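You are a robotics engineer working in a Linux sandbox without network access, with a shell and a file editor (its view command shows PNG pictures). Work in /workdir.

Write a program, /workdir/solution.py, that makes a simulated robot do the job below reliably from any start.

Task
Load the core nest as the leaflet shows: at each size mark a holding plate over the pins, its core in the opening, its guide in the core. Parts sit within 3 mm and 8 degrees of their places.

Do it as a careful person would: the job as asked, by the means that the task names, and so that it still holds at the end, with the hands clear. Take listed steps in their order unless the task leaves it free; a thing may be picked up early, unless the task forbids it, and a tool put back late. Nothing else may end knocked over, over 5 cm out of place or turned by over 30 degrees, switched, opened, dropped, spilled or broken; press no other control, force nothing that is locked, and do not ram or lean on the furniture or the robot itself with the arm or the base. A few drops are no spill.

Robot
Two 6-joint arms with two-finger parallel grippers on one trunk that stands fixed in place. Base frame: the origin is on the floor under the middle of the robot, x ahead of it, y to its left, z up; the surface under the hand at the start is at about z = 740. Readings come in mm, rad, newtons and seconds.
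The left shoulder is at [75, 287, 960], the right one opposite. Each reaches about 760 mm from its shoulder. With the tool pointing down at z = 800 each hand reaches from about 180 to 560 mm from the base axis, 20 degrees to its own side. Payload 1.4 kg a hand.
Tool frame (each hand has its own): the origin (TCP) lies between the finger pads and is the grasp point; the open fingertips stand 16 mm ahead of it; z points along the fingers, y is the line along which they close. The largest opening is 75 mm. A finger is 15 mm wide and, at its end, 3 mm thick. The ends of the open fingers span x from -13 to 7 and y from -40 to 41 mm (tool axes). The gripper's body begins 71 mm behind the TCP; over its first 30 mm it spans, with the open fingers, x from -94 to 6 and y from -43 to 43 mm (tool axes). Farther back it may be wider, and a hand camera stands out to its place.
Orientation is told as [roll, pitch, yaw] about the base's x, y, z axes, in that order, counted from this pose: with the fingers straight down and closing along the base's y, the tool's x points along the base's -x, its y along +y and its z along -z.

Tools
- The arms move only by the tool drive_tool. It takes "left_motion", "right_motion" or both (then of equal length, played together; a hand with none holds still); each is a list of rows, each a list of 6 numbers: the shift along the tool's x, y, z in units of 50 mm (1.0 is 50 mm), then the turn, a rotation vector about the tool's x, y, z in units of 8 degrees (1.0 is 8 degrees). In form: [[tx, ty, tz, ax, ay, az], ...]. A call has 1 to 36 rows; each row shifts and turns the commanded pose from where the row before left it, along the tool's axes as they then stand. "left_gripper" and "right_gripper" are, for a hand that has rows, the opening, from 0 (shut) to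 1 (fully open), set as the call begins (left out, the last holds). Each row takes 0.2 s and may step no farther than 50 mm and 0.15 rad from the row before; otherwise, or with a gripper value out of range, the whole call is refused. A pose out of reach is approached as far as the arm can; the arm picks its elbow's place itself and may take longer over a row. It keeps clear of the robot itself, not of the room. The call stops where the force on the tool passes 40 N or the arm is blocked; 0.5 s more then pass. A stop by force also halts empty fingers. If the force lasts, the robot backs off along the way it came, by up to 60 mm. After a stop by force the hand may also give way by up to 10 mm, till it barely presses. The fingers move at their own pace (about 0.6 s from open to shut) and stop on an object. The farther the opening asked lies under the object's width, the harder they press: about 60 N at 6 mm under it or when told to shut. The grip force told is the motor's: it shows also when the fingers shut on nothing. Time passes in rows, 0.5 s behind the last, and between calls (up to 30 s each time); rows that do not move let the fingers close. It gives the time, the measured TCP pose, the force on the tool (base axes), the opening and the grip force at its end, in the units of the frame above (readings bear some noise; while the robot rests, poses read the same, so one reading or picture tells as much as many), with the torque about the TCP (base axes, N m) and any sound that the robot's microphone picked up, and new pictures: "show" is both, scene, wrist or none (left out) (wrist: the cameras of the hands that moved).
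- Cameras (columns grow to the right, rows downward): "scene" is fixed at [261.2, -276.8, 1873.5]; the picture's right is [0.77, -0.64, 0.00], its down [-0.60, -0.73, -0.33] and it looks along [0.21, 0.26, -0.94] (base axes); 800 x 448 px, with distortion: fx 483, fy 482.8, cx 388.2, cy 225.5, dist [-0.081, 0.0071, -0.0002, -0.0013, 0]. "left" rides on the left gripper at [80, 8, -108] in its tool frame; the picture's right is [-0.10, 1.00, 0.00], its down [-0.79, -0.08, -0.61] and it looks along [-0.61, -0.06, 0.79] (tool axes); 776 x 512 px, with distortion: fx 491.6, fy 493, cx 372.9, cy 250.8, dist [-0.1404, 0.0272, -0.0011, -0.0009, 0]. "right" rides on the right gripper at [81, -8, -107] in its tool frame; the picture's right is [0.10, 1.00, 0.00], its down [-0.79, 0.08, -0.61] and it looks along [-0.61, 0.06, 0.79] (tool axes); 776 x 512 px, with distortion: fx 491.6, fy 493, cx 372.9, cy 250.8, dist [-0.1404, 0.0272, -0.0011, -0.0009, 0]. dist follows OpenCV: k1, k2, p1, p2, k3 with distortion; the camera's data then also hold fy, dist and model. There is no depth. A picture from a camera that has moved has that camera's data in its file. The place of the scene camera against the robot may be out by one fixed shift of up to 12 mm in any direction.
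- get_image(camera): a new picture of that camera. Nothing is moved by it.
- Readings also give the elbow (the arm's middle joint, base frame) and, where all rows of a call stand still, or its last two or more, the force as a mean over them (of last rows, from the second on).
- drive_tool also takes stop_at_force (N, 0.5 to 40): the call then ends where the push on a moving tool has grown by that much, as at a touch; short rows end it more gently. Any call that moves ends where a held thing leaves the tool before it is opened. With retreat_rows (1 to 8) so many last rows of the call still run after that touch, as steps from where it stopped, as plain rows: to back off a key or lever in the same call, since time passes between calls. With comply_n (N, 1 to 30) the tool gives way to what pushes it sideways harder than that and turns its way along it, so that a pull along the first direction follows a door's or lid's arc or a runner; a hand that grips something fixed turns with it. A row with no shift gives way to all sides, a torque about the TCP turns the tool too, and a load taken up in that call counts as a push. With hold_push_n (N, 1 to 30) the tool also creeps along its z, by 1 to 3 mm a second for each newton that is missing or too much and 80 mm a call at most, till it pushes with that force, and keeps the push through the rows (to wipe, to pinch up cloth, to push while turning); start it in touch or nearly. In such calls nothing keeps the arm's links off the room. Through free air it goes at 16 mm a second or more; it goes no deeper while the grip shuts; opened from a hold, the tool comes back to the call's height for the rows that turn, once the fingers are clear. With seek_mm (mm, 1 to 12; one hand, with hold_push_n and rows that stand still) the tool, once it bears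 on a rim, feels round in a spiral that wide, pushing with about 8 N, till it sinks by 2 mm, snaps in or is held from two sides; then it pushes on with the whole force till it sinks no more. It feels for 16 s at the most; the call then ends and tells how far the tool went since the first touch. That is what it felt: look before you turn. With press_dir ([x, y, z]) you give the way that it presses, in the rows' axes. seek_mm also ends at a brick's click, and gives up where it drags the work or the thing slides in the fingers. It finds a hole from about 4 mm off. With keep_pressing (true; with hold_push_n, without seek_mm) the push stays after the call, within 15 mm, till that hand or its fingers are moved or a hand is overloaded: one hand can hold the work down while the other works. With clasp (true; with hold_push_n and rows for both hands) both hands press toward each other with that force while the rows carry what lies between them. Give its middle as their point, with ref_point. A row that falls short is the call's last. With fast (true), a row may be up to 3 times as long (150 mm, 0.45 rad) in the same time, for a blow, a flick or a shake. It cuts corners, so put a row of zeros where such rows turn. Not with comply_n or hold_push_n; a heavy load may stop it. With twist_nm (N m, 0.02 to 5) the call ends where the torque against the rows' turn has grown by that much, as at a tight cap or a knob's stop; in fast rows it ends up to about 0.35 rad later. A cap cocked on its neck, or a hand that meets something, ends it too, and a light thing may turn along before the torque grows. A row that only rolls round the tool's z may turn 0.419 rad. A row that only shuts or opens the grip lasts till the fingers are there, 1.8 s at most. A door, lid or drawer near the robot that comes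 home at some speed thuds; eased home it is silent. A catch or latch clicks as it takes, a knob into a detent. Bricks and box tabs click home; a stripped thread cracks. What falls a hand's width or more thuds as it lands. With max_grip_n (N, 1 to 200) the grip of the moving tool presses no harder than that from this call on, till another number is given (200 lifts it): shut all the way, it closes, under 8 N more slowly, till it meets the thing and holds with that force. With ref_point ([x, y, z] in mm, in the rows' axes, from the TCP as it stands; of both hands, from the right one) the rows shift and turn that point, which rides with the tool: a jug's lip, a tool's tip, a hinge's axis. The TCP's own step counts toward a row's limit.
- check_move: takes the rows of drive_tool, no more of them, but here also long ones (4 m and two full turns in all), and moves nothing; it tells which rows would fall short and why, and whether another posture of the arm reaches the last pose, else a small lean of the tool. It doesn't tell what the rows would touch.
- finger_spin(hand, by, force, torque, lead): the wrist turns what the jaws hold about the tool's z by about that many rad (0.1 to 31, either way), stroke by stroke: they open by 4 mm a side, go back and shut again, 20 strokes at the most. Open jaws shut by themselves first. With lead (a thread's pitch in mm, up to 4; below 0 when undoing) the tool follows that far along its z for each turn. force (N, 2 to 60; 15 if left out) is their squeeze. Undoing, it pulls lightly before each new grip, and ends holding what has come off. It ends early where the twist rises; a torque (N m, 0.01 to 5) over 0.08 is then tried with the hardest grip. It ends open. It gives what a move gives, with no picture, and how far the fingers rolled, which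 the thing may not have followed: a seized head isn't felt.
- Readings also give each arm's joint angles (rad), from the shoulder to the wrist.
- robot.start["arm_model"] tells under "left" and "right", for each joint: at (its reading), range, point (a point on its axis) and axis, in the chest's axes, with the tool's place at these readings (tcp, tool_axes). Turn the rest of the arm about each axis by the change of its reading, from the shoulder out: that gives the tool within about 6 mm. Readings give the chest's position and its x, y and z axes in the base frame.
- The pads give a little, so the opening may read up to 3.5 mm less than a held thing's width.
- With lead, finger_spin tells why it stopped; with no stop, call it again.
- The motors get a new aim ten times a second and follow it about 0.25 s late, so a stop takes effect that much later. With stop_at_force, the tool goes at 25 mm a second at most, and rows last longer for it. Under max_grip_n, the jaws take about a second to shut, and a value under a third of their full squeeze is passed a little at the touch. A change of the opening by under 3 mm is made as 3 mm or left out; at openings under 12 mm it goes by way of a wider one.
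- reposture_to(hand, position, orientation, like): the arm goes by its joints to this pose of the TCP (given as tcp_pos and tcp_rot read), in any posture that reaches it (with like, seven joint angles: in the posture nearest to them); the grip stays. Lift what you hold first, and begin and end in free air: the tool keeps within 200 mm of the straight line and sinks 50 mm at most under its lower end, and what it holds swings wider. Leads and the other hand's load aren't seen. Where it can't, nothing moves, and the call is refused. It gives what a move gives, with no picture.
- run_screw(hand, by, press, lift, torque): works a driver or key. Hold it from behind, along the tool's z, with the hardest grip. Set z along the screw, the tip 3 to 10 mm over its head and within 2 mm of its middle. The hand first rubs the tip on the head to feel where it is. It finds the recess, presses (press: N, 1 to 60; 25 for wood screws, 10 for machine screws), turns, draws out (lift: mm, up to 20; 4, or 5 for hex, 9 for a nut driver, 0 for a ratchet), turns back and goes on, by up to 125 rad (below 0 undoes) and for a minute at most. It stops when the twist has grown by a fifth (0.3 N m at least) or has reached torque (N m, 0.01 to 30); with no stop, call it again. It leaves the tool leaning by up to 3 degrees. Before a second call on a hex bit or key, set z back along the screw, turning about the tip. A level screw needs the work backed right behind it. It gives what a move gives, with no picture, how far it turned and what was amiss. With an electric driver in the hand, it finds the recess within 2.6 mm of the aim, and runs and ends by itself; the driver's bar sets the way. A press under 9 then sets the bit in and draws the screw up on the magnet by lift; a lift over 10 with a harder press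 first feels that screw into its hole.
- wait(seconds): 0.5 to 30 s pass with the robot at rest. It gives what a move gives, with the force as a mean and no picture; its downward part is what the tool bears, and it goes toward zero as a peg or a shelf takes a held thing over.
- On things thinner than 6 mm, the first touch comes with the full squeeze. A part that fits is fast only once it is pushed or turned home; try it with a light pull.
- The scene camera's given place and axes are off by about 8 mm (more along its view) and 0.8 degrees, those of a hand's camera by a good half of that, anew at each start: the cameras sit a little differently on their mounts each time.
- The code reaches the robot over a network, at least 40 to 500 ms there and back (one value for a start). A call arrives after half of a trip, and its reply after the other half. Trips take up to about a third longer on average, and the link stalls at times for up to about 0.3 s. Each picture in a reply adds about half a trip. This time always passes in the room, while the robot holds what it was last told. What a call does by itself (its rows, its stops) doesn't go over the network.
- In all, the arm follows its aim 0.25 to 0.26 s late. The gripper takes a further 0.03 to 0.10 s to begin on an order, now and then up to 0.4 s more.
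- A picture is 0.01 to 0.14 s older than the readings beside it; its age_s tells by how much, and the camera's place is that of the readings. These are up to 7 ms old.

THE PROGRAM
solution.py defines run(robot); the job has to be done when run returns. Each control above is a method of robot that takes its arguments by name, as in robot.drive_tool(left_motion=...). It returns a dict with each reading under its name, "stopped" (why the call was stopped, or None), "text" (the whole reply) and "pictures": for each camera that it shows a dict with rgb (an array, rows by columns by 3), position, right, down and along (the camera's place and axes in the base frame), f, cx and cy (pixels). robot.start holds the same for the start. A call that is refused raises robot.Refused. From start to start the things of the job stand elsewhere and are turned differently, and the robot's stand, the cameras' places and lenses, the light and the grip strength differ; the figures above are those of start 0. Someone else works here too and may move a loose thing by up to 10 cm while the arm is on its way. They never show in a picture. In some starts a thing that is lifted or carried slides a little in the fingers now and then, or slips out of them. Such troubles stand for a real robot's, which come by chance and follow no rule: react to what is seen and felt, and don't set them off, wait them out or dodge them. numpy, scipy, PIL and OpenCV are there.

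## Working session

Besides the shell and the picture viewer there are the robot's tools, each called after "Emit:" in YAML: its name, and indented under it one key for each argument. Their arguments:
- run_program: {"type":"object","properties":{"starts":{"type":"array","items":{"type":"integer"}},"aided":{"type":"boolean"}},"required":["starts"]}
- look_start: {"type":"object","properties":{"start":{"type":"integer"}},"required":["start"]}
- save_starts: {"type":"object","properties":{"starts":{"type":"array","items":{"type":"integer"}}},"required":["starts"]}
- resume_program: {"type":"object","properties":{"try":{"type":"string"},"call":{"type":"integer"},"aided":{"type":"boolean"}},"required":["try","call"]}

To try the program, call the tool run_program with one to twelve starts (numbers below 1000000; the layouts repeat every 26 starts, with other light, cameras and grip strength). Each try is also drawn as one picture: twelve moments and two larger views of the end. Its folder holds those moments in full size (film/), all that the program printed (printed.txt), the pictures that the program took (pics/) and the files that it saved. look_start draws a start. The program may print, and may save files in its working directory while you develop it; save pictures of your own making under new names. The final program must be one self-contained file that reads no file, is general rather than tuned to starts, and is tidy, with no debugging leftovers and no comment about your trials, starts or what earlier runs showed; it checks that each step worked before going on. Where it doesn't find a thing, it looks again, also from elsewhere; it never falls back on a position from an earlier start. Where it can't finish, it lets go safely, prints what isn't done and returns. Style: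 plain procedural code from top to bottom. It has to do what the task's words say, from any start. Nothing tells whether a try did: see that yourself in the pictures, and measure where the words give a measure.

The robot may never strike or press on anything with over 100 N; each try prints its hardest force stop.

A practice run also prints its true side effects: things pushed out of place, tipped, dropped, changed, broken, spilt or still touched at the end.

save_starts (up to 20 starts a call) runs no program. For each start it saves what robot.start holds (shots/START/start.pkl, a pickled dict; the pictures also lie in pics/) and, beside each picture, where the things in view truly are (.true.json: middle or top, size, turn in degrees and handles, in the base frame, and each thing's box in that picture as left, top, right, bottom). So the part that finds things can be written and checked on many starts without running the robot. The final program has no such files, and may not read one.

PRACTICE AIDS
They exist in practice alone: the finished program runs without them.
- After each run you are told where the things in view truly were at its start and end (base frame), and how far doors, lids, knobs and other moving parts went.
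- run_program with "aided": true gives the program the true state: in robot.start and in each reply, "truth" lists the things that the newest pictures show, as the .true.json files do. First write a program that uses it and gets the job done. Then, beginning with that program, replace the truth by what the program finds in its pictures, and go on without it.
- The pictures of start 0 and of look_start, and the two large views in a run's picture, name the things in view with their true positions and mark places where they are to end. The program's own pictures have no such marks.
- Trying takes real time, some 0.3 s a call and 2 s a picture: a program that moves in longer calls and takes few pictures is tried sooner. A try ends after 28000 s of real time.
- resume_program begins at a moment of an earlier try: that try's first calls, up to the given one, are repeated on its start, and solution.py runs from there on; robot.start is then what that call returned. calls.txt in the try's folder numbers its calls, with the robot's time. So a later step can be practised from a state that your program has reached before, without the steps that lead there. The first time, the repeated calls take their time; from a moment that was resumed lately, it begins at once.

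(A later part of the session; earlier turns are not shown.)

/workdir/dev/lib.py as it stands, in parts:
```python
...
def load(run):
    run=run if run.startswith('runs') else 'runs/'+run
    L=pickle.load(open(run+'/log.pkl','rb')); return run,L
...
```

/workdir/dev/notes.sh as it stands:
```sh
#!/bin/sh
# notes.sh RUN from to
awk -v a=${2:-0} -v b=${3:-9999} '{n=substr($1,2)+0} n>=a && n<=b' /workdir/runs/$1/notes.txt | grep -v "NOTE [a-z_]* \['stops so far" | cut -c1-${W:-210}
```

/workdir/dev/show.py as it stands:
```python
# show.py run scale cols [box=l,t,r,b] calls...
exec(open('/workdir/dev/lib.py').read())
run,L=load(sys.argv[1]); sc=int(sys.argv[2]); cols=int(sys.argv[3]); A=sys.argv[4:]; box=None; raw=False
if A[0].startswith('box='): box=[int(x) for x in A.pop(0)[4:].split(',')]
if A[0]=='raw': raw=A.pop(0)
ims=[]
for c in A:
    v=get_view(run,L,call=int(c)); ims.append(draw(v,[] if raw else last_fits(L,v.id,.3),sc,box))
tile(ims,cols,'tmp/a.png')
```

Emit:
run_program:
  starts: [52,56,57,58,59,63,65,66,67,69,72,73]

```text
start 52: the program ran to its end; ended at 785 s after 389 calls; force stops 0; side effects: none; picture: runs/023_start52/film.png
truly, at the start (base frame, mm): small bore holding plate middle [464.0, 283.0, 773.0], turned -78.0 degrees; small square core middle [518.0, -347.0, 753.0], turned 23.0 degrees; small bore guide middle [510.0, -468.0, 762.0], turned -125.0 degrees; medium bore holding plate middle [531.0, 443.0, 773.0], turned -110.0 degrees; medium square core middle [598.0, -288.0, 753.0], turned 8.0 degrees; medium bore guide middle [398.0, -262.0, 762.0], turned -110.0 degrees; large bore holding plate middle [586.0, 316.0, 773.0], turned -74.0 degrees; large square core middle [794.0, -316.0, 753.0],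 turned 25.0 degrees; large bore guide middle [392.0, -339.0, 762.0], turned -56.0 degrees; coil keeper middle [505.0, -665.0, 749.0], turned -90.0 degrees
truly, at the end (base frame, mm): small bore holding plate middle [502.0, 100.0, 787.0], turned -90.0 degrees; small square core middle [503.0, 100.0, 795.0], turned -180.0 degrees; small bore guide middle [503.0, 100.0, 810.0], turned 98.0 degrees; medium bore holding plate middle [502.0, -25.0, 787.0], turned -90.0 degrees; medium square core middle [503.0, -25.0, 795.0], turned 0.0 degrees; medium bore guide middle [503.0, -26.0, 810.0], turned -84.0 degrees; large bore holding plate middle [502.0, -150.0, 787.0], turned -90.0 degrees; large square core middle [503.0, -150.0, 795.0], turned 0.0 degrees; large bore guide middle [503.0, -150.0, 810.0], turned -118.0 degrees; coil keeper middle [505.0, -665.0, 749.0], turned -90.0 degrees; blue coil middle [505.0, -765.0, 750.0], turned 16.0 degrees; red coil middle [605.0, -670.0, 750.0], turned 16.0 degrees
[253] NOTE drive_tool ['stopped in row 8 (right hand): the held thing left the tool; the commanded pose is now the measured one']
[253] ! mishap right ('core', 2) 0.0 stopped in row 8 (right hand): the held thing left the tool; the commanded pose is now the measured
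[389] END cpu 30

start 56: the program ran to its end; ended at 666 s after 369 calls; force stops 0; side effects: none; picture: runs/023_start56/film.png
truly, at the start (base frame, mm): small bore holding plate middle [464.0, 283.0, 773.0], turned -78.0 degrees; small square core middle [457.0, -515.0, 753.0], turned -63.0 degrees; small bore guide middle [463.0, -441.0, 762.0], turned -138.0 degrees; medium bore holding plate middle [469.0, 435.0, 773.0], turned -104.0 degrees; medium square core middle [578.0, -291.0, 753.0], turned -116.0 degrees; medium bore guide middle [393.0, -273.0, 762.0], turned -115.0 degrees; large bore holding plate middle [587.0, 355.0, 773.0], turned -47.0 degrees; large square core middle [608.0, -416.0, 753.0], turned -60.0 degrees; large bore guide middle [475.0, -342.0, 762.0], turned -53.0 degrees; coil keeper middle [505.0, -665.0, 749.0], turned -90.0 degrees
truly, at the end (base frame, mm): small bore holding plate middle [502.0, 99.0, 787.0], turned -90.0 degrees; small square core middle [503.0, 100.0, 795.0], turned 0.0 degrees; small bore guide middle [502.0, 100.0, 810.0], turned 43.0 degrees; medium bore holding plate middle [502.0, -25.0, 787.0], turned -90.0 degrees; medium square core middle [502.0, -25.0, 795.0], turned -90.0 degrees; medium bore guide middle [502.0, -25.0, 810.0], turned -82.0 degrees; large bore holding plate middle [502.0, -151.0, 787.0], turned -90.0 degrees; large square core middle [502.0, -151.0, 795.0], turned 0.0 degrees; large bore guide middle [503.0, -151.0, 810.0], turned -109.0 degrees; coil keeper middle [505.0, -665.0, 749.0], turned -90.0 degrees; blue coil middle [505.0, -765.0, 750.0], turned 16.0 degrees
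[369] END cpu 25

start 57: the program ran to its end; ended at 679 s after 379 calls; force stops 0; side effects: none; picture: runs/023_start57/film.png
truly, at the start (base frame, mm): small bore holding plate middle [464.0, 283.0, 773.0], turned -78.0 degrees; small square core middle [417.0, -545.0, 753.0], turned 69.0 degrees; small bore guide middle [530.0, -315.0, 762.0], turned -97.0 degrees; medium bore holding plate middle [502.0, 434.0, 773.0], turned -131.0 degrees; medium square core middle [643.0, -312.0, 753.0], turned 39.0 degrees; medium bore guide middle [301.0, -183.0, 762.0], turned -60.0 degrees; large bore holding plate middle [571.0, 337.0, 773.0], turned -68.0 degrees; large square core middle [553.0, -430.0, 753.0], turned -97.0 degrees; large bore guide middle [436.0, -318.0, 762.0], turned 39.0 degrees; coil keeper middle [505.0, -665.0, 749.0], turned -90.0 degrees; blue coil middle [505.0, -765.0, 750.0], turned 16.0 degrees
truly, at the end (base frame, mm): small bore holding plate middle [502.0, 99.0, 787.0], turned -90.0 degrees; small square core middle [502.0, 99.0, 795.0], turned -89.0 degrees; small bore guide middle [502.0, 100.0, 810.0], turned -85.0 degrees; medium bore holding plate middle [502.0, -25.0, 787.0], turned 90.0 degrees; medium square core middle [503.0, -25.0, 795.0], turned 0.0 degrees; medium bore guide middle [502.0, -26.0, 810.0], turned -75.0 degrees; large bore holding plate middle [502.0, -150.0, 787.0], turned -90.0 degrees; large square core middle [502.0, -150.0, 795.0], turned -90.0 degrees; large bore guide middle [502.0, -150.0, 810.0], turned 156.0 degrees; coil keeper middle [505.0, -665.0, 749.0], turned -90.0 degrees; blue coil middle [505.0, -765.0, 750.0], turned 16.0 degrees; red coil middle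 [605.0, -670.0, 750.0], turned 16.0 degrees; yellow coil middle [595.0, -750.0, 750.0], turned 39.0 degrees
[266] NOT SEEN ('guide', 0) 14 q 0.01/91
[266] PICK FAILED 29.7
[379] END cpu 29

start 58: the program ran to its end; ended at 933 s after 436 calls; force stops 0; side effects: none; picture: runs/023_start58/film.png
truly, at the start (base frame, mm): small bore holding plate middle [464.0, 233.0, 773.0], turned -78.0 degrees; small square core middle [524.0, -511.0, 753.0], turned 155.0 degrees; small bore guide middle [326.0, -392.0, 762.0], turned 166.0 degrees; medium bore holding plate middle [481.0, 373.0, 773.0], turned -125.0 degrees; medium square core middle [550.0, -420.0, 753.0], turned 168.0 degrees; medium bore guide middle [263.0, -272.0, 762.0], turned 151.0 degrees; large bore holding plate middle [553.0, 293.0, 773.0], turned -34.0 degrees; large square core middle [654.0, -417.0, 753.0], turned -45.0 degrees; large bore guide middle [476.0, -429.0, 762.0], turned -63.0 degrees; coil keeper middle [505.0, -715.0, 749.0], turned -90.0 degrees
truly, at the end (base frame, mm): small bore holding plate middle [502.0, 49.0, 787.0], turned -90.0 degrees; small square core middle [503.0, 49.0, 795.0], turned -180.0 degrees; small bore guide middle [503.0, 50.0, 810.0], turned -118.0 degrees; medium bore holding plate middle [502.0, -76.0, 787.0], turned -90.0 degrees; medium square core middle [503.0, -75.0, 795.0], turned 0.0 degrees; medium bore guide middle [502.0, -75.0, 810.0], turned -149.0 degrees; large bore holding plate middle [502.0, -200.0, 787.0], turned -90.0 degrees; large square core middle [503.0, -201.0, 795.0], turned 90.0 degrees; large bore guide middle [503.0, -201.0, 810.0], turned -18.0 degrees; coil keeper middle [505.0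, -715.0, 749.0], turned -90.0 degrees; blue coil middle [505.0, -815.0, 750.0], turned 16.0 degrees; red coil middle [605.0, -720.0, 750.0], turned 16.0 degrees
[112] NOTE drive_tool ['stopped in row 11 (right hand): the held thing left the tool; the commanded pose is now the measured one']
[112] ! mishap right ('plate', 1) 0.0 stopped in row 11 (right hand): the held thing left the tool; the commanded pose is now the measur
[253] NOTE drive_tool ['stopped in row 6 (right hand): the held thing left the tool; the commanded pose is now the measured one']
[253] ! mishap right ('core', 1) 0.0 stopped in row 6 (right hand): the held thing left the tool; the commanded pose is now the measured
[436] END cpu 37

start 59: the program ran to its end; ended at 886 s after 410 calls; force stops 0; side effects: none; picture: runs/023_start59/film.png
truly, at the start (base frame, mm): small bore holding plate middle [464.0, 233.0, 773.0], turned -78.0 degrees; small square core middle [579.0, -503.0, 753.0], turned -126.0 degrees; small bore guide middle [404.0, -485.0, 762.0], turned 3.0 degrees; medium bore holding plate middle [490.0, 371.0, 773.0], turned -114.0 degrees; medium square core middle [482.0, -373.0, 753.0], turned 48.0 degrees; medium bore guide middle [374.0, -214.0, 762.0], turned -88.0 degrees; large bore holding plate middle [579.0, 278.0, 773.0], turned -59.0 degrees; large square core middle [631.0, -362.0, 753.0], turned 138.0 degrees; large bore guide middle [298.0, -335.0, 762.0], turned -15.0 degrees
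truly, at the end (base frame, mm): small bore holding plate middle [502.0, 49.0, 787.0], turned -90.0 degrees; small square core middle [502.0, 50.0, 795.0], turned 90.0 degrees; small bore guide middle [503.0, 50.0, 810.0], turned 168.0 degrees; medium bore holding plate middle [502.0, -75.0, 787.0], turned -90.0 degrees; medium square core middle [502.0, -75.0, 795.0], turned -90.0 degrees; medium bore guide middle [503.0, -75.0, 810.0], turned 31.0 degrees; large bore holding plate middle [502.0, -200.0, 787.0], turned -90.0 degrees; large square core middle [502.0, -200.0, 795.0], turned -90.0 degrees; large bore guide middle [502.0, -200.0, 810.0], turned -75.0 degrees; coil keeper middle [505.0, -715.0, 749.0], turned -90.0 degrees; blue coil middle [505.0, -815.0, 750.0], turned 16.0 degrees; red coil middle [605.0, -720.0, 750.0], turned 16.0 degrees
[410] END cpu 29

start 63: the program ran to its end; ended at 976 s after 584 calls; force stops 0; side effects: none; picture: runs/023_start63/film.png
truly, at the start (base frame, mm): small bore holding plate middle [464.0, 183.0, 773.0], turned -78.0 degrees; small square core middle [501.0, -567.0, 753.0], turned 22.0 degrees; small bore guide middle [282.0, -603.0, 762.0], turned -118.0 degrees; medium bore holding plate middle [485.0, 325.0, 773.0], turned -97.0 degrees; medium square core middle [622.0, -447.0, 753.0], turned 7.0 degrees; medium bore guide middle [526.0, -396.0, 762.0], turned -54.0 degrees; large bore holding plate middle [581.0, 259.0, 773.0], turned -79.0 degrees; large square core middle [739.0, -476.0, 753.0], turned -56.0 degrees; large bore guide middle [324.0, -474.0, 762.0], turned 165.0 degrees
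truly, at the end (base frame, mm): small bore holding plate middle [502.0, 0.0, 787.0], turned -90.0 degrees; small square core middle [502.0, 0.0, 795.0], turned 90.0 degrees; small bore guide middle [502.0, 0.0, 810.0], turned -29.0 degrees; medium bore holding plate middle [502.0, -125.0, 787.0], turned 90.0 degrees; medium square core middle [503.0, -125.0, 795.0], turned 90.0 degrees; medium bore guide middle [503.0, -125.0, 810.0], turned 160.0 degrees; large bore holding plate middle [502.0, -250.0, 787.0], turned 91.0 degrees; large square core middle [502.0, -250.0, 795.0], turned 1.0 degrees; large bore guide middle [502.0, -250.0, 810.0], turned -74.0 degrees; coil keeper middle [505.0, -765.0, 749.0], turned -90.0 degrees; blue coil middle [505.0, -865.0, 750.0], turned 16.0 degrees; red coil middle [605.0, -770.0, 750.0], turned 16.0 degrees
[88] NOT LOWERED 20 q 0.87/126 q 0.70/67 base [-2.3 -2.4  0.1] end [ 0.5 -1.  16.2] F [3.8, -4.8, 2.0]
[113] NOT LOWERED 20 q 0.87/127 q 0.69/68 base [-0.8 -0.4 -0.4] end [ 0.4 -1.3 15.5] F [3.9, -5.9, 0.0]
[138] NOT LOWERED 20 q 0.79/141 q 0.73/107 base [ 0.1 -0.7  1.7] end [ 1.  -1.  15.3] F [2.8, -1.5, 0.6]
[163] NOT LOWERED 20 q 0.72/145 q 0.67/113 base [-1.  -0.2  0.2] end [ 0.3  0.9 12.5] F [-10.8, 7.5, 5.0]
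[165] NOTE drive_tool ['stopped in row 19 (left hand): the held thing left the tool; the commanded pose is now the measured one']
[165] ! mishap left ('plate', 0) 0.0 stopped in row 19 (left hand): the held thing left the tool; the commanded pose is now the measured
[229] NOT SEEN ('plate', 1) 14 q 0.04/120
[229] PICK FAILED 39.9
[318] NOT LOWERED 20 q 0.66/121 q 0.95/39 base [-0.1 -2.  -1.5] end [ 1.3  0.4 17.5] F [4.0, -1.2, -1.1]
[343] NOT LOWERED 20 q 0.67/121 q 0.94/31 base [-0.3 -1.7 -1.9] end [ 0.6  0.5 12.8] F [-1.2, -1.7, 8.1]
[584] END cpu 39

start 65: the program ran to its end; ended at 799 s after 367 calls; force stops 0; side effects: none; picture: runs/023_start65/film.png
truly, at the start (base frame, mm): small bore holding plate middle [464.0, 333.0, 773.0], turned -78.0 degrees; small square core middle [536.0, -427.0, 753.0], turned 76.0 degrees; small bore guide middle [461.0, -348.0, 762.0], turned -175.0 degrees; medium bore holding plate middle [497.0, 475.0, 773.0], turned -101.0 degrees; medium square core middle [541.0, -240.0, 753.0], turned -93.0 degrees; medium bore guide middle [421.0, -242.0, 762.0], turned -126.0 degrees; large bore holding plate middle [569.0, 381.0, 773.0], turned -64.0 degrees; large square core middle [642.0, -257.0, 753.0], turned 130.0 degrees; large bore guide middle [337.0, -201.0, 762.0], turned 104.0 degrees; coil keeper middle [505.0, -615.0, 749.0], turned -90.0 degrees; blue coil middle [505.0, -715.0, 750.0], turned 16.0 degrees; red coil middle [605.0, -620.0, 750.0], turned 16.0 degrees
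truly, at the end (base frame, mm): small bore holding plate middle [502.0, 150.0, 787.0], turned -90.0 degrees; small square core middle [503.0, 149.0, 795.0], turned 90.0 degrees; small bore guide middle [503.0, 149.0, 810.0], turned -72.0 degrees; medium bore holding plate middle [502.0, 25.0, 787.0], turned -90.0 degrees; medium square core middle [502.0, 24.0, 795.0], turned -89.0 degrees; medium bore guide middle [502.0, 24.0, 810.0], turned -97.0 degrees; large bore holding plate middle [502.0, -101.0, 787.0], turned -90.0 degrees; large square core middle [502.0, -101.0, 795.0], turned 0.0 degrees; large bore guide middle [501.0, -101.0, 810.0], turned -152.0 degrees; coil keeper middle [505.0, -615.0, 749.0], turned -90.0 degrees; blue coil middle [505.0, -715.0, 750.0], turned 16.0 degrees; red coil middle [605.0, -620.0, 750.0], turned 16.0 degrees
[258] NOT SEEN ('guide', 0) 14 q 0.04/91
[258] PICK FAILED 29.7
[367] END cpu 27

start 66: the program ran to its end; ended at 724 s after 382 calls; force stops 0; side effects: none; picture: runs/023_start66/film.png
truly, at the start (base frame, mm): small bore holding plate middle [481.0, 283.0, 773.0], turned -78.0 degrees; small square core middle [535.0, -479.0, 753.0], turned 111.0 degrees; small bore guide middle [558.0, -372.0, 762.0], turned -102.0 degrees; medium bore holding plate middle [484.0, 425.0, 773.0], turned -109.0 degrees; medium square core middle [573.0, -292.0, 753.0], turned -94.0 degrees; medium bore guide middle [424.0, -355.0, 762.0], turned 39.0 degrees; large bore holding plate middle [574.0, 351.0, 773.0], turned -63.0 degrees; large square core middle [630.0, -374.0, 753.0], turned 172.0 degrees; large bore guide middle [270.0, -404.0, 762.0], turned -11.0 degrees; coil keeper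 middle [505.0, -665.0, 749.0], turned -90.0 degrees; blue coil middle [505.0, -765.0, 750.0], turned 16.0 degrees
truly, at the end (base frame, mm): small bore holding plate middle [502.0, 99.0, 787.0], turned -90.0 degrees; small square core middle [502.0, 99.0, 795.0], turned 180.0 degrees; small bore guide middle [502.0, 99.0, 810.0], turned -90.0 degrees; medium bore holding plate middle [502.0, -25.0, 787.0], turned -90.0 degrees; medium square core middle [502.0, -25.0, 795.0], turned -90.0 degrees; medium bore guide middle [502.0, -26.0, 810.0], turned 79.0 degrees; large bore holding plate middle [502.0, -150.0, 787.0], turned 90.0 degrees; large square core middle [503.0, -150.0, 795.0], turned -90.0 degrees; large bore guide middle [503.0, -150.0, 810.0], turned -29.0 degrees; coil keeper middle [505.0, -665.0, 749.0], turned -90.0 degrees; blue coil middle [505.0, -765.0, 750.0], turned 16.0 degrees; red coil middle [605.0, -670.0, 750.0], turned 16.0 degrees
[184] NOT SEEN ('core', 0) 14 q 0.00/128
[184] PICK FAILED 55.8
[382] END cpu 28

start 67: the program ran to its end; ended at 659 s after 382 calls; force stops 0; side effects: none; picture: runs/023_start67/film.png
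truly, at the start (base frame, mm): small bore holding plate middle [464.0, 183.0, 773.0], turned -78.0 degrees; small square core middle [486.0, -551.0, 753.0], turned 66.0 degrees; small bore guide middle [396.0, -393.0, 762.0], turned -84.0 degrees; medium bore holding plate middle [495.0, 331.0, 773.0], turned -121.0 degrees; medium square core middle [550.0, -406.0, 753.0], turned -7.0 degrees; medium bore guide middle [306.0, -216.0, 762.0], turned 165.0 degrees; large bore holding plate middle [570.0, 238.0, 773.0], turned -52.0 degrees; large square core middle [683.0, -452.0, 753.0], turned -110.0 degrees; large bore guide middle [329.0, -374.0, 762.0], turned -71.0 degrees
truly, at the end (base frame, mm): small bore holding plate middle [502.0, -1.0, 787.0], turned -90.0 degrees; small square core middle [503.0, 0.0, 795.0], turned 90.0 degrees; small bore guide middle [503.0, 0.0, 810.0], turned -39.0 degrees; medium bore holding plate middle [502.0, -125.0, 787.0], turned -90.0 degrees; medium square core middle [502.0, -126.0, 795.0], turned 0.0 degrees; medium bore guide middle [502.0, -126.0, 810.0], turned 89.0 degrees; large bore holding plate middle [502.0, -250.0, 787.0], turned -90.0 degrees; large square core middle [503.0, -250.0, 795.0], turned 0.0 degrees; large bore guide middle [503.0, -250.0, 810.0], turned -118.0 degrees; coil keeper middle [505.0, -765.0, 749.0], turned -90.0 degrees; blue coil middle [505.0, -865.0, 750.0], turned 16.0 degrees; red coil middle [605.0, -770.0, 750.0], turned 16.0 degrees
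[95] NOT SEEN ('plate', 1) 14 q 0.06/112
[95] PICK FAILED 40.0
[202] NOT LOWERED 20 q 0.74/115 q 0.82/94 base [ 0.5 -1.4  5. ] end [0.9 0.9 7.1] F [3.7, 3.2, 2.0]
[382] END cpu 28

start 69: the program ran to its end; ended at 1253 s after 652 calls; force stops 0; side effects: none; picture: runs/023_start69/film.png
truly, at the start (base frame, mm): small bore holding plate middle [464.0, 283.0, 773.0], turned -78.0 degrees; small square core middle [498.0, -449.0, 753.0], turned 108.0 degrees; small bore guide middle [281.0, -469.0, 762.0], turned 62.0 degrees; medium bore holding plate middle [477.0, 431.0, 773.0], turned -100.0 degrees; medium square core middle [554.0, -303.0, 753.0], turned 108.0 degrees; medium bore guide middle [345.0, -203.0, 762.0], turned -154.0 degrees; large bore holding plate middle [580.0, 325.0, 773.0], turned -76.0 degrees; large square core middle [633.0, -362.0, 753.0], turned 2.0 degrees; large bore guide middle [566.0, -380.0, 762.0], turned -82.0 degrees; coil keeper middle [505.0, -665.0, 749.0], turned -90.0 degrees; blue coil middle [505.0, -765.0, 750.0], turned 16.0 degrees
truly, at the end (base frame, mm): small bore holding plate middle [502.0, 100.0, 787.0], turned -90.0 degrees; small square core middle [502.0, 99.0, 795.0], turned 179.0 degrees; small bore guide middle [329.0, 177.0, 762.0], turned 27.0 degrees; medium bore holding plate middle [502.0, -25.0, 787.0], turned 90.0 degrees; medium square core middle [503.0, -25.0, 795.0], turned 90.0 degrees; medium bore guide middle [503.0, -25.0, 810.0], turned -142.0 degrees; large bore holding plate middle [502.0, -151.0, 787.0], turned -90.0 degrees; large square core middle [503.0, -151.0, 795.0], turned 90.0 degrees; large bore guide middle [503.0, -151.0, 810.0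], turned -35.0 degrees; coil keeper middle [505.0, -665.0, 749.0], turned -90.0 degrees; blue coil middle [505.0, -765.0, 750.0], turned 16.0 degrees; red coil middle [605.0, -670.0, 750.0], turned 16.0 degrees
[105] NOT SEATED ('plate', 1) [22.8 -5.4 -1.2] tilt 1.0 q 0.21/120 q 0.37/103
[117] NOTE drive_tool ['stopped in row 8 (left hand): the held thing left the tool; the commanded pose is now the measured one']
[117] ! mishap left ('plate', 2) 0.0 stopped in row 8 (left hand): the held thing left the tool; the commanded pose is now the measured 
[158] NOTE drive_tool ['stopped in row 9 (right hand): the held thing left the tool; the commanded pose is now the measured one']
[158] ! mishap right ('plate', 2) 0.0 stopped in row 9 (right hand): the held thing left the tool; the commanded pose is now the measure
[365] PICK FAILED 26.1
[406] NOT SEEN ('guide', 0) 10 q 0.26/80
Not done: the small guide is not seated.
[652] END cpu 112

start 72: the program ran to its end; ended at 655 s after 343 calls; force stops 0; side effects: none; picture: runs/023_start72/film.png
truly, at the start (base frame, mm): small bore holding plate middle [464.0, 283.0, 773.0], turned -78.0 degrees; small square core middle [532.0, -460.0, 753.0], turned 145.0 degrees; small bore guide middle [399.0, -428.0, 762.0], turned -127.0 degrees; medium bore holding plate middle [504.0, 420.0, 773.0], turned -111.0 degrees; medium square core middle [542.0, -271.0, 753.0], turned 103.0 degrees; medium bore guide middle [455.0, -287.0, 762.0], turned 130.0 degrees; large bore holding plate middle [582.0, 351.0, 773.0], turned -69.0 degrees; large square core middle [576.0, -368.0, 753.0], turned 32.0 degrees; large bore guide middle [332.0, -219.0, 762.0], turned 53.0 degrees; coil keeper middle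 [505.0, -665.0, 749.0], turned -90.0 degrees; blue coil middle [505.0, -765.0, 750.0], turned 16.0 degrees
truly, at the end (base frame, mm): small bore holding plate middle [502.0, 99.0, 787.0], turned -90.0 degrees; small square core middle [503.0, 100.0, 795.0], turned -180.0 degrees; small bore guide middle [503.0, 100.0, 810.0], turned 7.0 degrees; medium bore holding plate middle [502.0, -25.0, 787.0], turned -90.0 degrees; medium square core middle [503.0, -25.0, 795.0], turned 90.0 degrees; medium bore guide middle [503.0, -25.0, 810.0], turned 159.0 degrees; large bore holding plate middle [502.0, -150.0, 787.0], turned 90.0 degrees; large square core middle [503.0, -150.0, 795.0], turned 0.0 degrees; large bore guide middle [503.0, -150.0, 810.0], turned 142.0 degrees; coil keeper middle [505.0, -665.0, 749.0], turned -90.0 degrees; blue coil middle [505.0, -765.0, 750.0], turned 16.0 degrees; red coil middle [605.0, -670.0, 750.0], turned 16.0 degrees
[343] END cpu 23

start 73: the program ran to its end; ended at 737 s after 413 calls; force stops 0; side effects: none; picture: runs/023_start73/film.png
truly, at the start (base frame, mm): small bore holding plate middle [464.0, 283.0, 773.0], turned -78.0 degrees; small square core middle [423.0, -486.0, 753.0], turned 29.0 degrees; small bore guide middle [410.0, -275.0, 762.0], turned 58.0 degrees; medium bore holding plate middle [456.0, 417.0, 773.0], turned -109.0 degrees; medium square core middle [551.0, -343.0, 753.0], turned -131.0 degrees; medium bore guide middle [595.0, -235.0, 762.0], turned -106.0 degrees; large bore holding plate middle [573.0, 324.0, 773.0], turned -62.0 degrees; large square core middle [759.0, -309.0, 753.0], turned 45.0 degrees; large bore guide middle [357.0, -334.0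, 762.0], turned -105.0 degrees; coil keeper middle [505.0, -665.0, 749.0], turned -90.0 degrees; blue coil middle [505.0, -765.0, 750.0], turned 16.0 degrees
truly, at the end (base frame, mm): small bore holding plate middle [502.0, 99.0, 787.0], turned -90.0 degrees; small square core middle [502.0, 99.0, 795.0], turned -90.0 degrees; small bore guide middle [503.0, 99.0, 810.0], turned 163.0 degrees; medium bore holding plate middle [502.0, -26.0, 787.0], turned -90.0 degrees; medium square core middle [503.0, -26.0, 795.0], turned -90.0 degrees; medium bore guide middle [503.0, -26.0, 810.0], turned -75.0 degrees; large bore holding plate middle [502.0, -150.0, 787.0], turned -90.0 degrees; large square core middle [501.0, -151.0, 795.0], turned 0.0 degrees; large bore guide middle [501.0, -150.0, 810.0], turned -179.0 degrees; coil keeper middle [505.0, -665.0, 749.0], turned -90.0 degrees; blue coil middle [505.0, -765.0, 750.0], turned 16.0 degrees; red coil middle [605.0, -670.0, 750.0], turned 16.0 degrees
[197] NOT LOWERED 20 q 0.79/115 q 0.82/79 base [0.9 1.3 3.3] end [ 1.4 -0.1  6.7] F [3.7, -2.8, 4.1]
[413] END cpu 30
```

```bash
cd /workdir; W=200 dev/notes.sh 023_start69 345 470 | head -90
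```

```text
[345 618s] lost ('core', 0) [493.2 119.3 782. ] yaw -89.2 tilt 0.0
[347 626s] HELD SHIFTED [ 1.6  0.2 -4.3] [ 0.4 -2.7  0. ] q 0.59/68
[355 638s] SEATED ('core', 0) [-0.1 -0.8  0.9] tilt 0.2 q 1.00/52 q 0.69/107
[355 638s] spotted ('core', 0) [493.2 119.3 782. ] yaw -89.2 tilt 0.0 
[355 638s] PLAN ('guide', 0) ('left', 0, True, array([493.2, 119.3])) 0.0s
[362 648s] lost ('guide', 0) [314.5 191.3 742.7] yaw -29.2 tilt 0.6
[365 653s] PICK FAILED 26.1
[367 656s] not at seat ('guide', 0) [0. 0. 0.] tilt 0.0 q 0.00/0 q 0.00/0
[367 656s]   not in view 367 [314.5 191.3 740. ]
[369 668s] not at seat ('guide', 0) [ 0.9  0.4 -0.9] tilt 0.1 q 0.40/57 q 1.00/86
[369 668s]   not in view 369 [314.5 191.3 740. ]
[371 682s] not at seat ('guide', 0) [-2.9  2.7  1.2] tilt 0.0 q 0.41/56 q 0.82/77
[371 682s]   not in view 371 [314.5 191.3 740. ]
[374 701s] not at seat ('guide', 0) [0. 0. 0.] tilt 0.0 q 0.00/0 q 0.00/0
[374 701s]   not in view 374 [234.5 341.3 740. ]
[377 719s] not at seat ('guide', 0) [0. 0. 0.] tilt 0.0 q 0.00/0 q 0.00/0
[377 719s]   not in view 377 [234.5  41.3 740. ]
[379 730s] not at seat ('guide', 0) [0. 0. 0.] tilt 0.0 q 0.00/0 q 0.00/0
[379 730s]   not in view 379 [394.5 341.3 740. ]
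[381 742s] not at seat ('guide', 0) [-1.2  1.2 -1.7] tilt 0.1 q 0.43/51 q 1.00/69
[381 742s]   candidate ('guide', 0) [418.1   2.8 751.2] yaw -118.2 tilt 77.8 q 0.98/127
[383 754s] spotted ('guide', 0) [419.    3.3 752. ] yaw -118.3 tilt 78.0 q 0.95/124
[383 754s] PLAN ('guide', 0) ('right', -28, False, array([319.3,  40.7])) 0.9s
[386 766s]   seen [417.4   4.7 751.9] yaw 62.5 tilt 79.9 q 0.75/84
[388 768s]   seen [416.9   5.  752. ] yaw 62.7 tilt 80.1 q 0.96/84
[397 780s] HELD NOT SEEN q 0.36/76
[397 780s]   picked 14.2 [-4.5  0.   1.3] [0.3 0.2 0. ] q 0.36/76
[400 790s] HELD NOT SEEN q 0.32/71
[406 798s] lost ('guide', 0) [318.6  42.9 740.1] yaw -44.2 tilt 0.0
[406 798s] NOT SEEN ('guide', 0) 10 q 0.26/80
[409 809s] not at seat ('guide', 0) [-1.3 -0.2 -0.7] tilt 0.3 q 0.44/55 q 0.88/81
[409 809s]   candidate ('guide', 0) [301.9  57.9 752.3] yaw -44.9 tilt 80.9 q 0.94/103
[411 820s] spotted ('guide', 0) [299.3  63.1 752.6] yaw -44.5 tilt 80.6 q 0.83/77
[411 820s] PLAN ('guide', 0) ('right', -48, False, array([319.3,  40.7])) 1.1s
[415 836s]   seen [297.7  65.4 753.4] yaw 150.3 tilt 80.2 q 0.79/96
[417 838s]   seen [297.9  65.5 753.5] yaw 150.2 tilt 80.2 q 0.77/90
[422 844s]   picked 14.5 [ 0.1  0.2 -0.9] [ 0.1 -0.5 -0.1] q 0.88/33
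[425 858s] HELD NOT SEEN q 0.75/32
[431 865s] PLAN ('guide', 0) ('left', 0, True, array([493.2, 119.3])) 0.1s
[441 885s] HELD SHIFTED [-0.9 -0.2  3.5] [-1.   2.4  0. ] q 0.67/64
[441 885s]   picked 14.5 [ 1.5 -0.2 -2.8] [ 0.5  1.9 -0.2] q 0.67/64
[445 892s] lost ('core', 0) [493.2 119.3 782. ] yaw -89.2 tilt 0.0
[447 900s] HELD SHIFTED [ 1.6  0.2 -4.2] [ 0.4 -2.7  0. ] q 0.67/64
[455 911s] SEATED ('core', 0) [ 0.  -0.5  0.7] tilt 0.1 q 1.00/58 q 0.69/109
[455 911s] spotted ('core', 0) [493.2 119.3 782. ] yaw -89.2 tilt 0.0 
[455 911s] PLAN ('guide', 0) ('left', 0, True, array([493.2, 119.3])) 0.0s
[464 923s]   picked 14.5 [-0.3 -0.1  1.7] [-0.3 -0.1  0.1] q 0.74/66
[466 930s] HELD SHIFTED [-1.3 -0.5  4.6] [0.3 3.4 0. ] q 0.60/68
[468 932s] lost ('core', 0) [493.2 119.3 782. ] yaw -89.2 tilt 0.0
[470 941s] HELD SHIFTED [ 1.6 -0.1 -4.2] [ 0.8 -2.7  0. ] q 0.68/66
```

```bash
cd /workdir; W=200 dev/notes.sh 023_start69 200 346 | grep -v path; python3 dev/show.py 023_start69 2 3 box=220,60,540,300 339 341 343 345 347 441 443 445 447
```

```text
[203 385s]   picked 41.9 [-1.5 -0.2  2.4] [-0.7 -0.5 -0. ] q 0.78/117
[212 402s] PLAN ('core', 0) ('left', 12, True, array([493.2, 119.3])) 0.0s
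[224 425s]   picked 41.6 [ 0.8 -0.1  1.6] [-0.3 -0.4 -0.2] q 0.84/114
[238 442s]   lowered 8 q 0.88/114 q 0.78/90 base [  6.2 -11.5   2.6] end [-1.2  0.4  0.2] F [5.6, -2.2, 4.0]
[243 448s] SEATED ('core', 0) [0.1 0.1 0.3] tilt 0.1 q 1.00/116 q 0.66/96
[243 448s] PLAN ('core', 1) ('right', 16, True, array([495. ,  -6.7])) 0.0s
[255 470s]   picked 49.8 [-0.5 -0.2  0.1] [-0.5 -0.4  0.1] q 0.85/119
[266 485s]   lowered 5 q 0.74/119 q 0.74/86 base [-1.2  0.   3.6] end [-0.1  0.4 -0.9] F [2.5, 1.2, 1.5]
[271 491s] SEATED ('core', 1) [-0.1 -0.   0.2] tilt 0.1 q 1.00/116 q 0.70/94
[271 491s] PLAN ('core', 2) ('right', 24, False, array([ 356.5, -108.8])) 0.6s
[282 511s]   picked 57.8 [-3.8 -0.2 -0.8] [-0.7  0.2 -0.2] q 0.81/122
[290 525s] PLAN ('core', 2) ('right', 0, True, array([ 496.9, -132.7])) 0.0s
[299 537s]   picked 57.8 [ 0.4 -0.   2. ] [-0.1 -0.1 -0.2] q 0.99/117
[309 551s]   lowered 5 q 0.86/117 q 0.79/78 base [-0.5 -3.1  2.4] end [ 0.6  0.  -0.3] F [0.1, 0.6, 0.0]
[314 558s] SEATED ('core', 2) [0.3 0.5 0.1] tilt 0.1 q 1.00/116 q 0.79/103
[314 558s] PLAN ('guide', 0) ('right', 0, False, array([320. ,  -9.3])) 0.8s
[323 575s]   picked 14.5 [ 0.2 -0.3  1.7] [-0.2 -0.  -0.2] q 0.78/65
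[331 591s] PLAN ('guide', 0) ('left', 0, True, array([493.2, 119.3])) 0.1s
[341 613s]   picked 14.5 [-0.8 -0.2 -3.3] [ 0.3  2.4 -0.3] q 0.67/66
[345 618s] lost ('core', 0) [493.2 119.3 782. ] yaw -89.2 tilt 0.0Traceback (most recent call last):
  File "/workdir/dev/show.py", line 8, in <module>
    v=get_view(run,L,call=int(c)); ims.append(draw(v,[] if raw else last_fits(L,v.id,.3),sc,box))
  File "<string>", line 10, in get_view
UnboundLocalError: cannot access local variable 'rec' where it is not associated with a value
```

```bash
cd /workdir; python3 - <<'E'
exec(open('/workdir/dev/lib.py').read())
run,L=load('023_start69')
V=[l for l in L if l[0]=='view' and 100<l[2]<350]
for v in V:
    F=[l for l in L if l[0]=='fit' and l[1]==v[1]]
    if v[3]=='left' and len(F)<12: print(v[2],v[3],[(f[2],'%.2f/%d'%f[-2:],f[7][:3,3].round(1).tolist()) for f in F])
E
grep -E "calibrated|fingers" runs/023_start69/notes.txt; python3 dev/show.py 023_start69 1 2 341 343 345 347
```

```text
105 left [(('nest', 1), '0.37/103', [506.0, 16.6, 784.6]), (('plate', 1), '0.21/120', [500.8, -6.3, 783.7])]
111 left [(('plate', 2), '0.94/141', [570.1, 337.1, 769.2]), (('plate', 2), '0.81/145', [570.1, 337.1, 769.2])]
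113 left [(('plate', 2), '0.92/137', [571.9, 337.4, 769.0]), (('plate', 2), '0.79/147', [571.9, 337.3, 769.0])]
122 left [(('nest', 1), '0.00/6', [495.0, -6.7, 782.0]), (('plate', 2), '0.00/0', [496.9, -132.7, 782.0]), (('plate', 2), '0.97/159', [551.0, 349.2, 769.8]), (('plate', 2), '0.84/159', [551.0, 349.2, 769.8]), (('plate', 0), '0.63/163', [551.0, 349.2, 769.8]), (('plate', 0), '0.50/163', [551.0, 349.2, 769.8]), (('plate', 1), '0.63/163', [551.0, 349.2, 769.8]), (('plate', 1), '0.50/163', [551.0, 349.2, 769.8])]
124 left [(('plate', 2), '0.98/157', [546.8, 344.8, 769.8]), (('plate', 2), '0.91/147', [546.8, 344.8, 769.8])]
126 left [(('plate', 2), '0.94/144', [562.9, 335.5, 768.7]), (('plate', 2), '0.81/146', [562.9, 335.5, 768.6])]
129 left [(('plate', 2), '0.95/135', [564.6, 336.7, 770.2]), (('plate', 2), '0.81/145', [564.6, 336.7, 770.2])]
135 left [(('plate', 2), '0.90/124', [560.7, 335.2, 789.1])]
137 left [(('plate', 2), '0.80/127', [317.3, -7.9, 754.2])]
143 left [(('plate', 2), '0.94/136', [317.6, -6.8, 741.6]), (('plate', 2), '0.79/139', [317.6, -6.8, 741.6])]
215 left [(('core', 0), '0.99/134', [328.3, -12.9, 742.6])]
217 left [(('core', 0), '0.91/134', [329.1, -12.1, 742.0])]
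224 left [(('core', 0), '0.84/114', [327.6, -10.2, 763.8])]
226 left [(('core', 0), '0.96/114', [496.2, 120.4, 819.5]), (('plate', 0), '0.80/96', [499.2, 109.3, 784.0])]
229 left [(('core', 0), '0.88/114', [499.5, 108.5, 804.1]), (('plate', 0), '0.78/90', [499.4, 107.8, 784.6])]
243 left [(('plate', 0), '0.66/96', [499.8, 109.1, 784.4]), (('core', 0), '1.00/116', [499.9, 109.1, 784.6])]
334 left [(('guide', 0), '0.75/93', [324.1, -23.8, 742.7])]
336 left [(('guide', 0), '0.77/95', [324.1, -24.1, 742.7])]
341 left [(('guide', 0), '0.67/66', [324.4, -24.2, 761.0])]
343 left [(('guide', 0), '0.64/67', [493.1, 119.7, 828.8]), (('guide', 0), '0.65/69', [493.0, 119.6, 828.6]), (('core', 0), '0.15/93', [496.6, 110.2, 782.0])]
345 left [(('guide', 0), '0.64/67', [493.1, 119.3, 818.5]), (('guide', 0), '0.65/66', [493.2, 119.3, 818.6]), (('core', 0), '0.13/82', [495.7, 118.7, 782.7])]
347 left [(('guide', 0), '0.62/68', [315.2, 191.7, 763.8]), (('guide', 0), '0.59/68', [315.3, 191.6, 763.4])]
[3 3s] fingers left [  81.2    9.7 -109.8] 0.80
[3 3s] fingers left [  81.2    9.7 -110. ] 0.69
[6 6s] fingers right [  79.2   -5.2 -104.9] 0.72
[6 6s] fingers right [  79.2   -5.2 -104.9] 0.73
[26 55s] calibrated left 6 rms [1.3 1.9 5.7] errors [-33.4  -7.1  -6.9] [ 1.5  0.   0.8 -5.4  1.4  0.4 -0.3  2. ] [ -3.8  11.5 -14.9] nest [495.   -6.7]
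[39 87s] calibrated right 6 rms [0.4 0.4 0.6] errors [-2.6 11.8  2. ] [ 1.1  0.2  0.1  1.9  1.5  0.2  0.1 -0.7] [ 0.7 -0.3 -1. ] nest [495.   -6.7]
```

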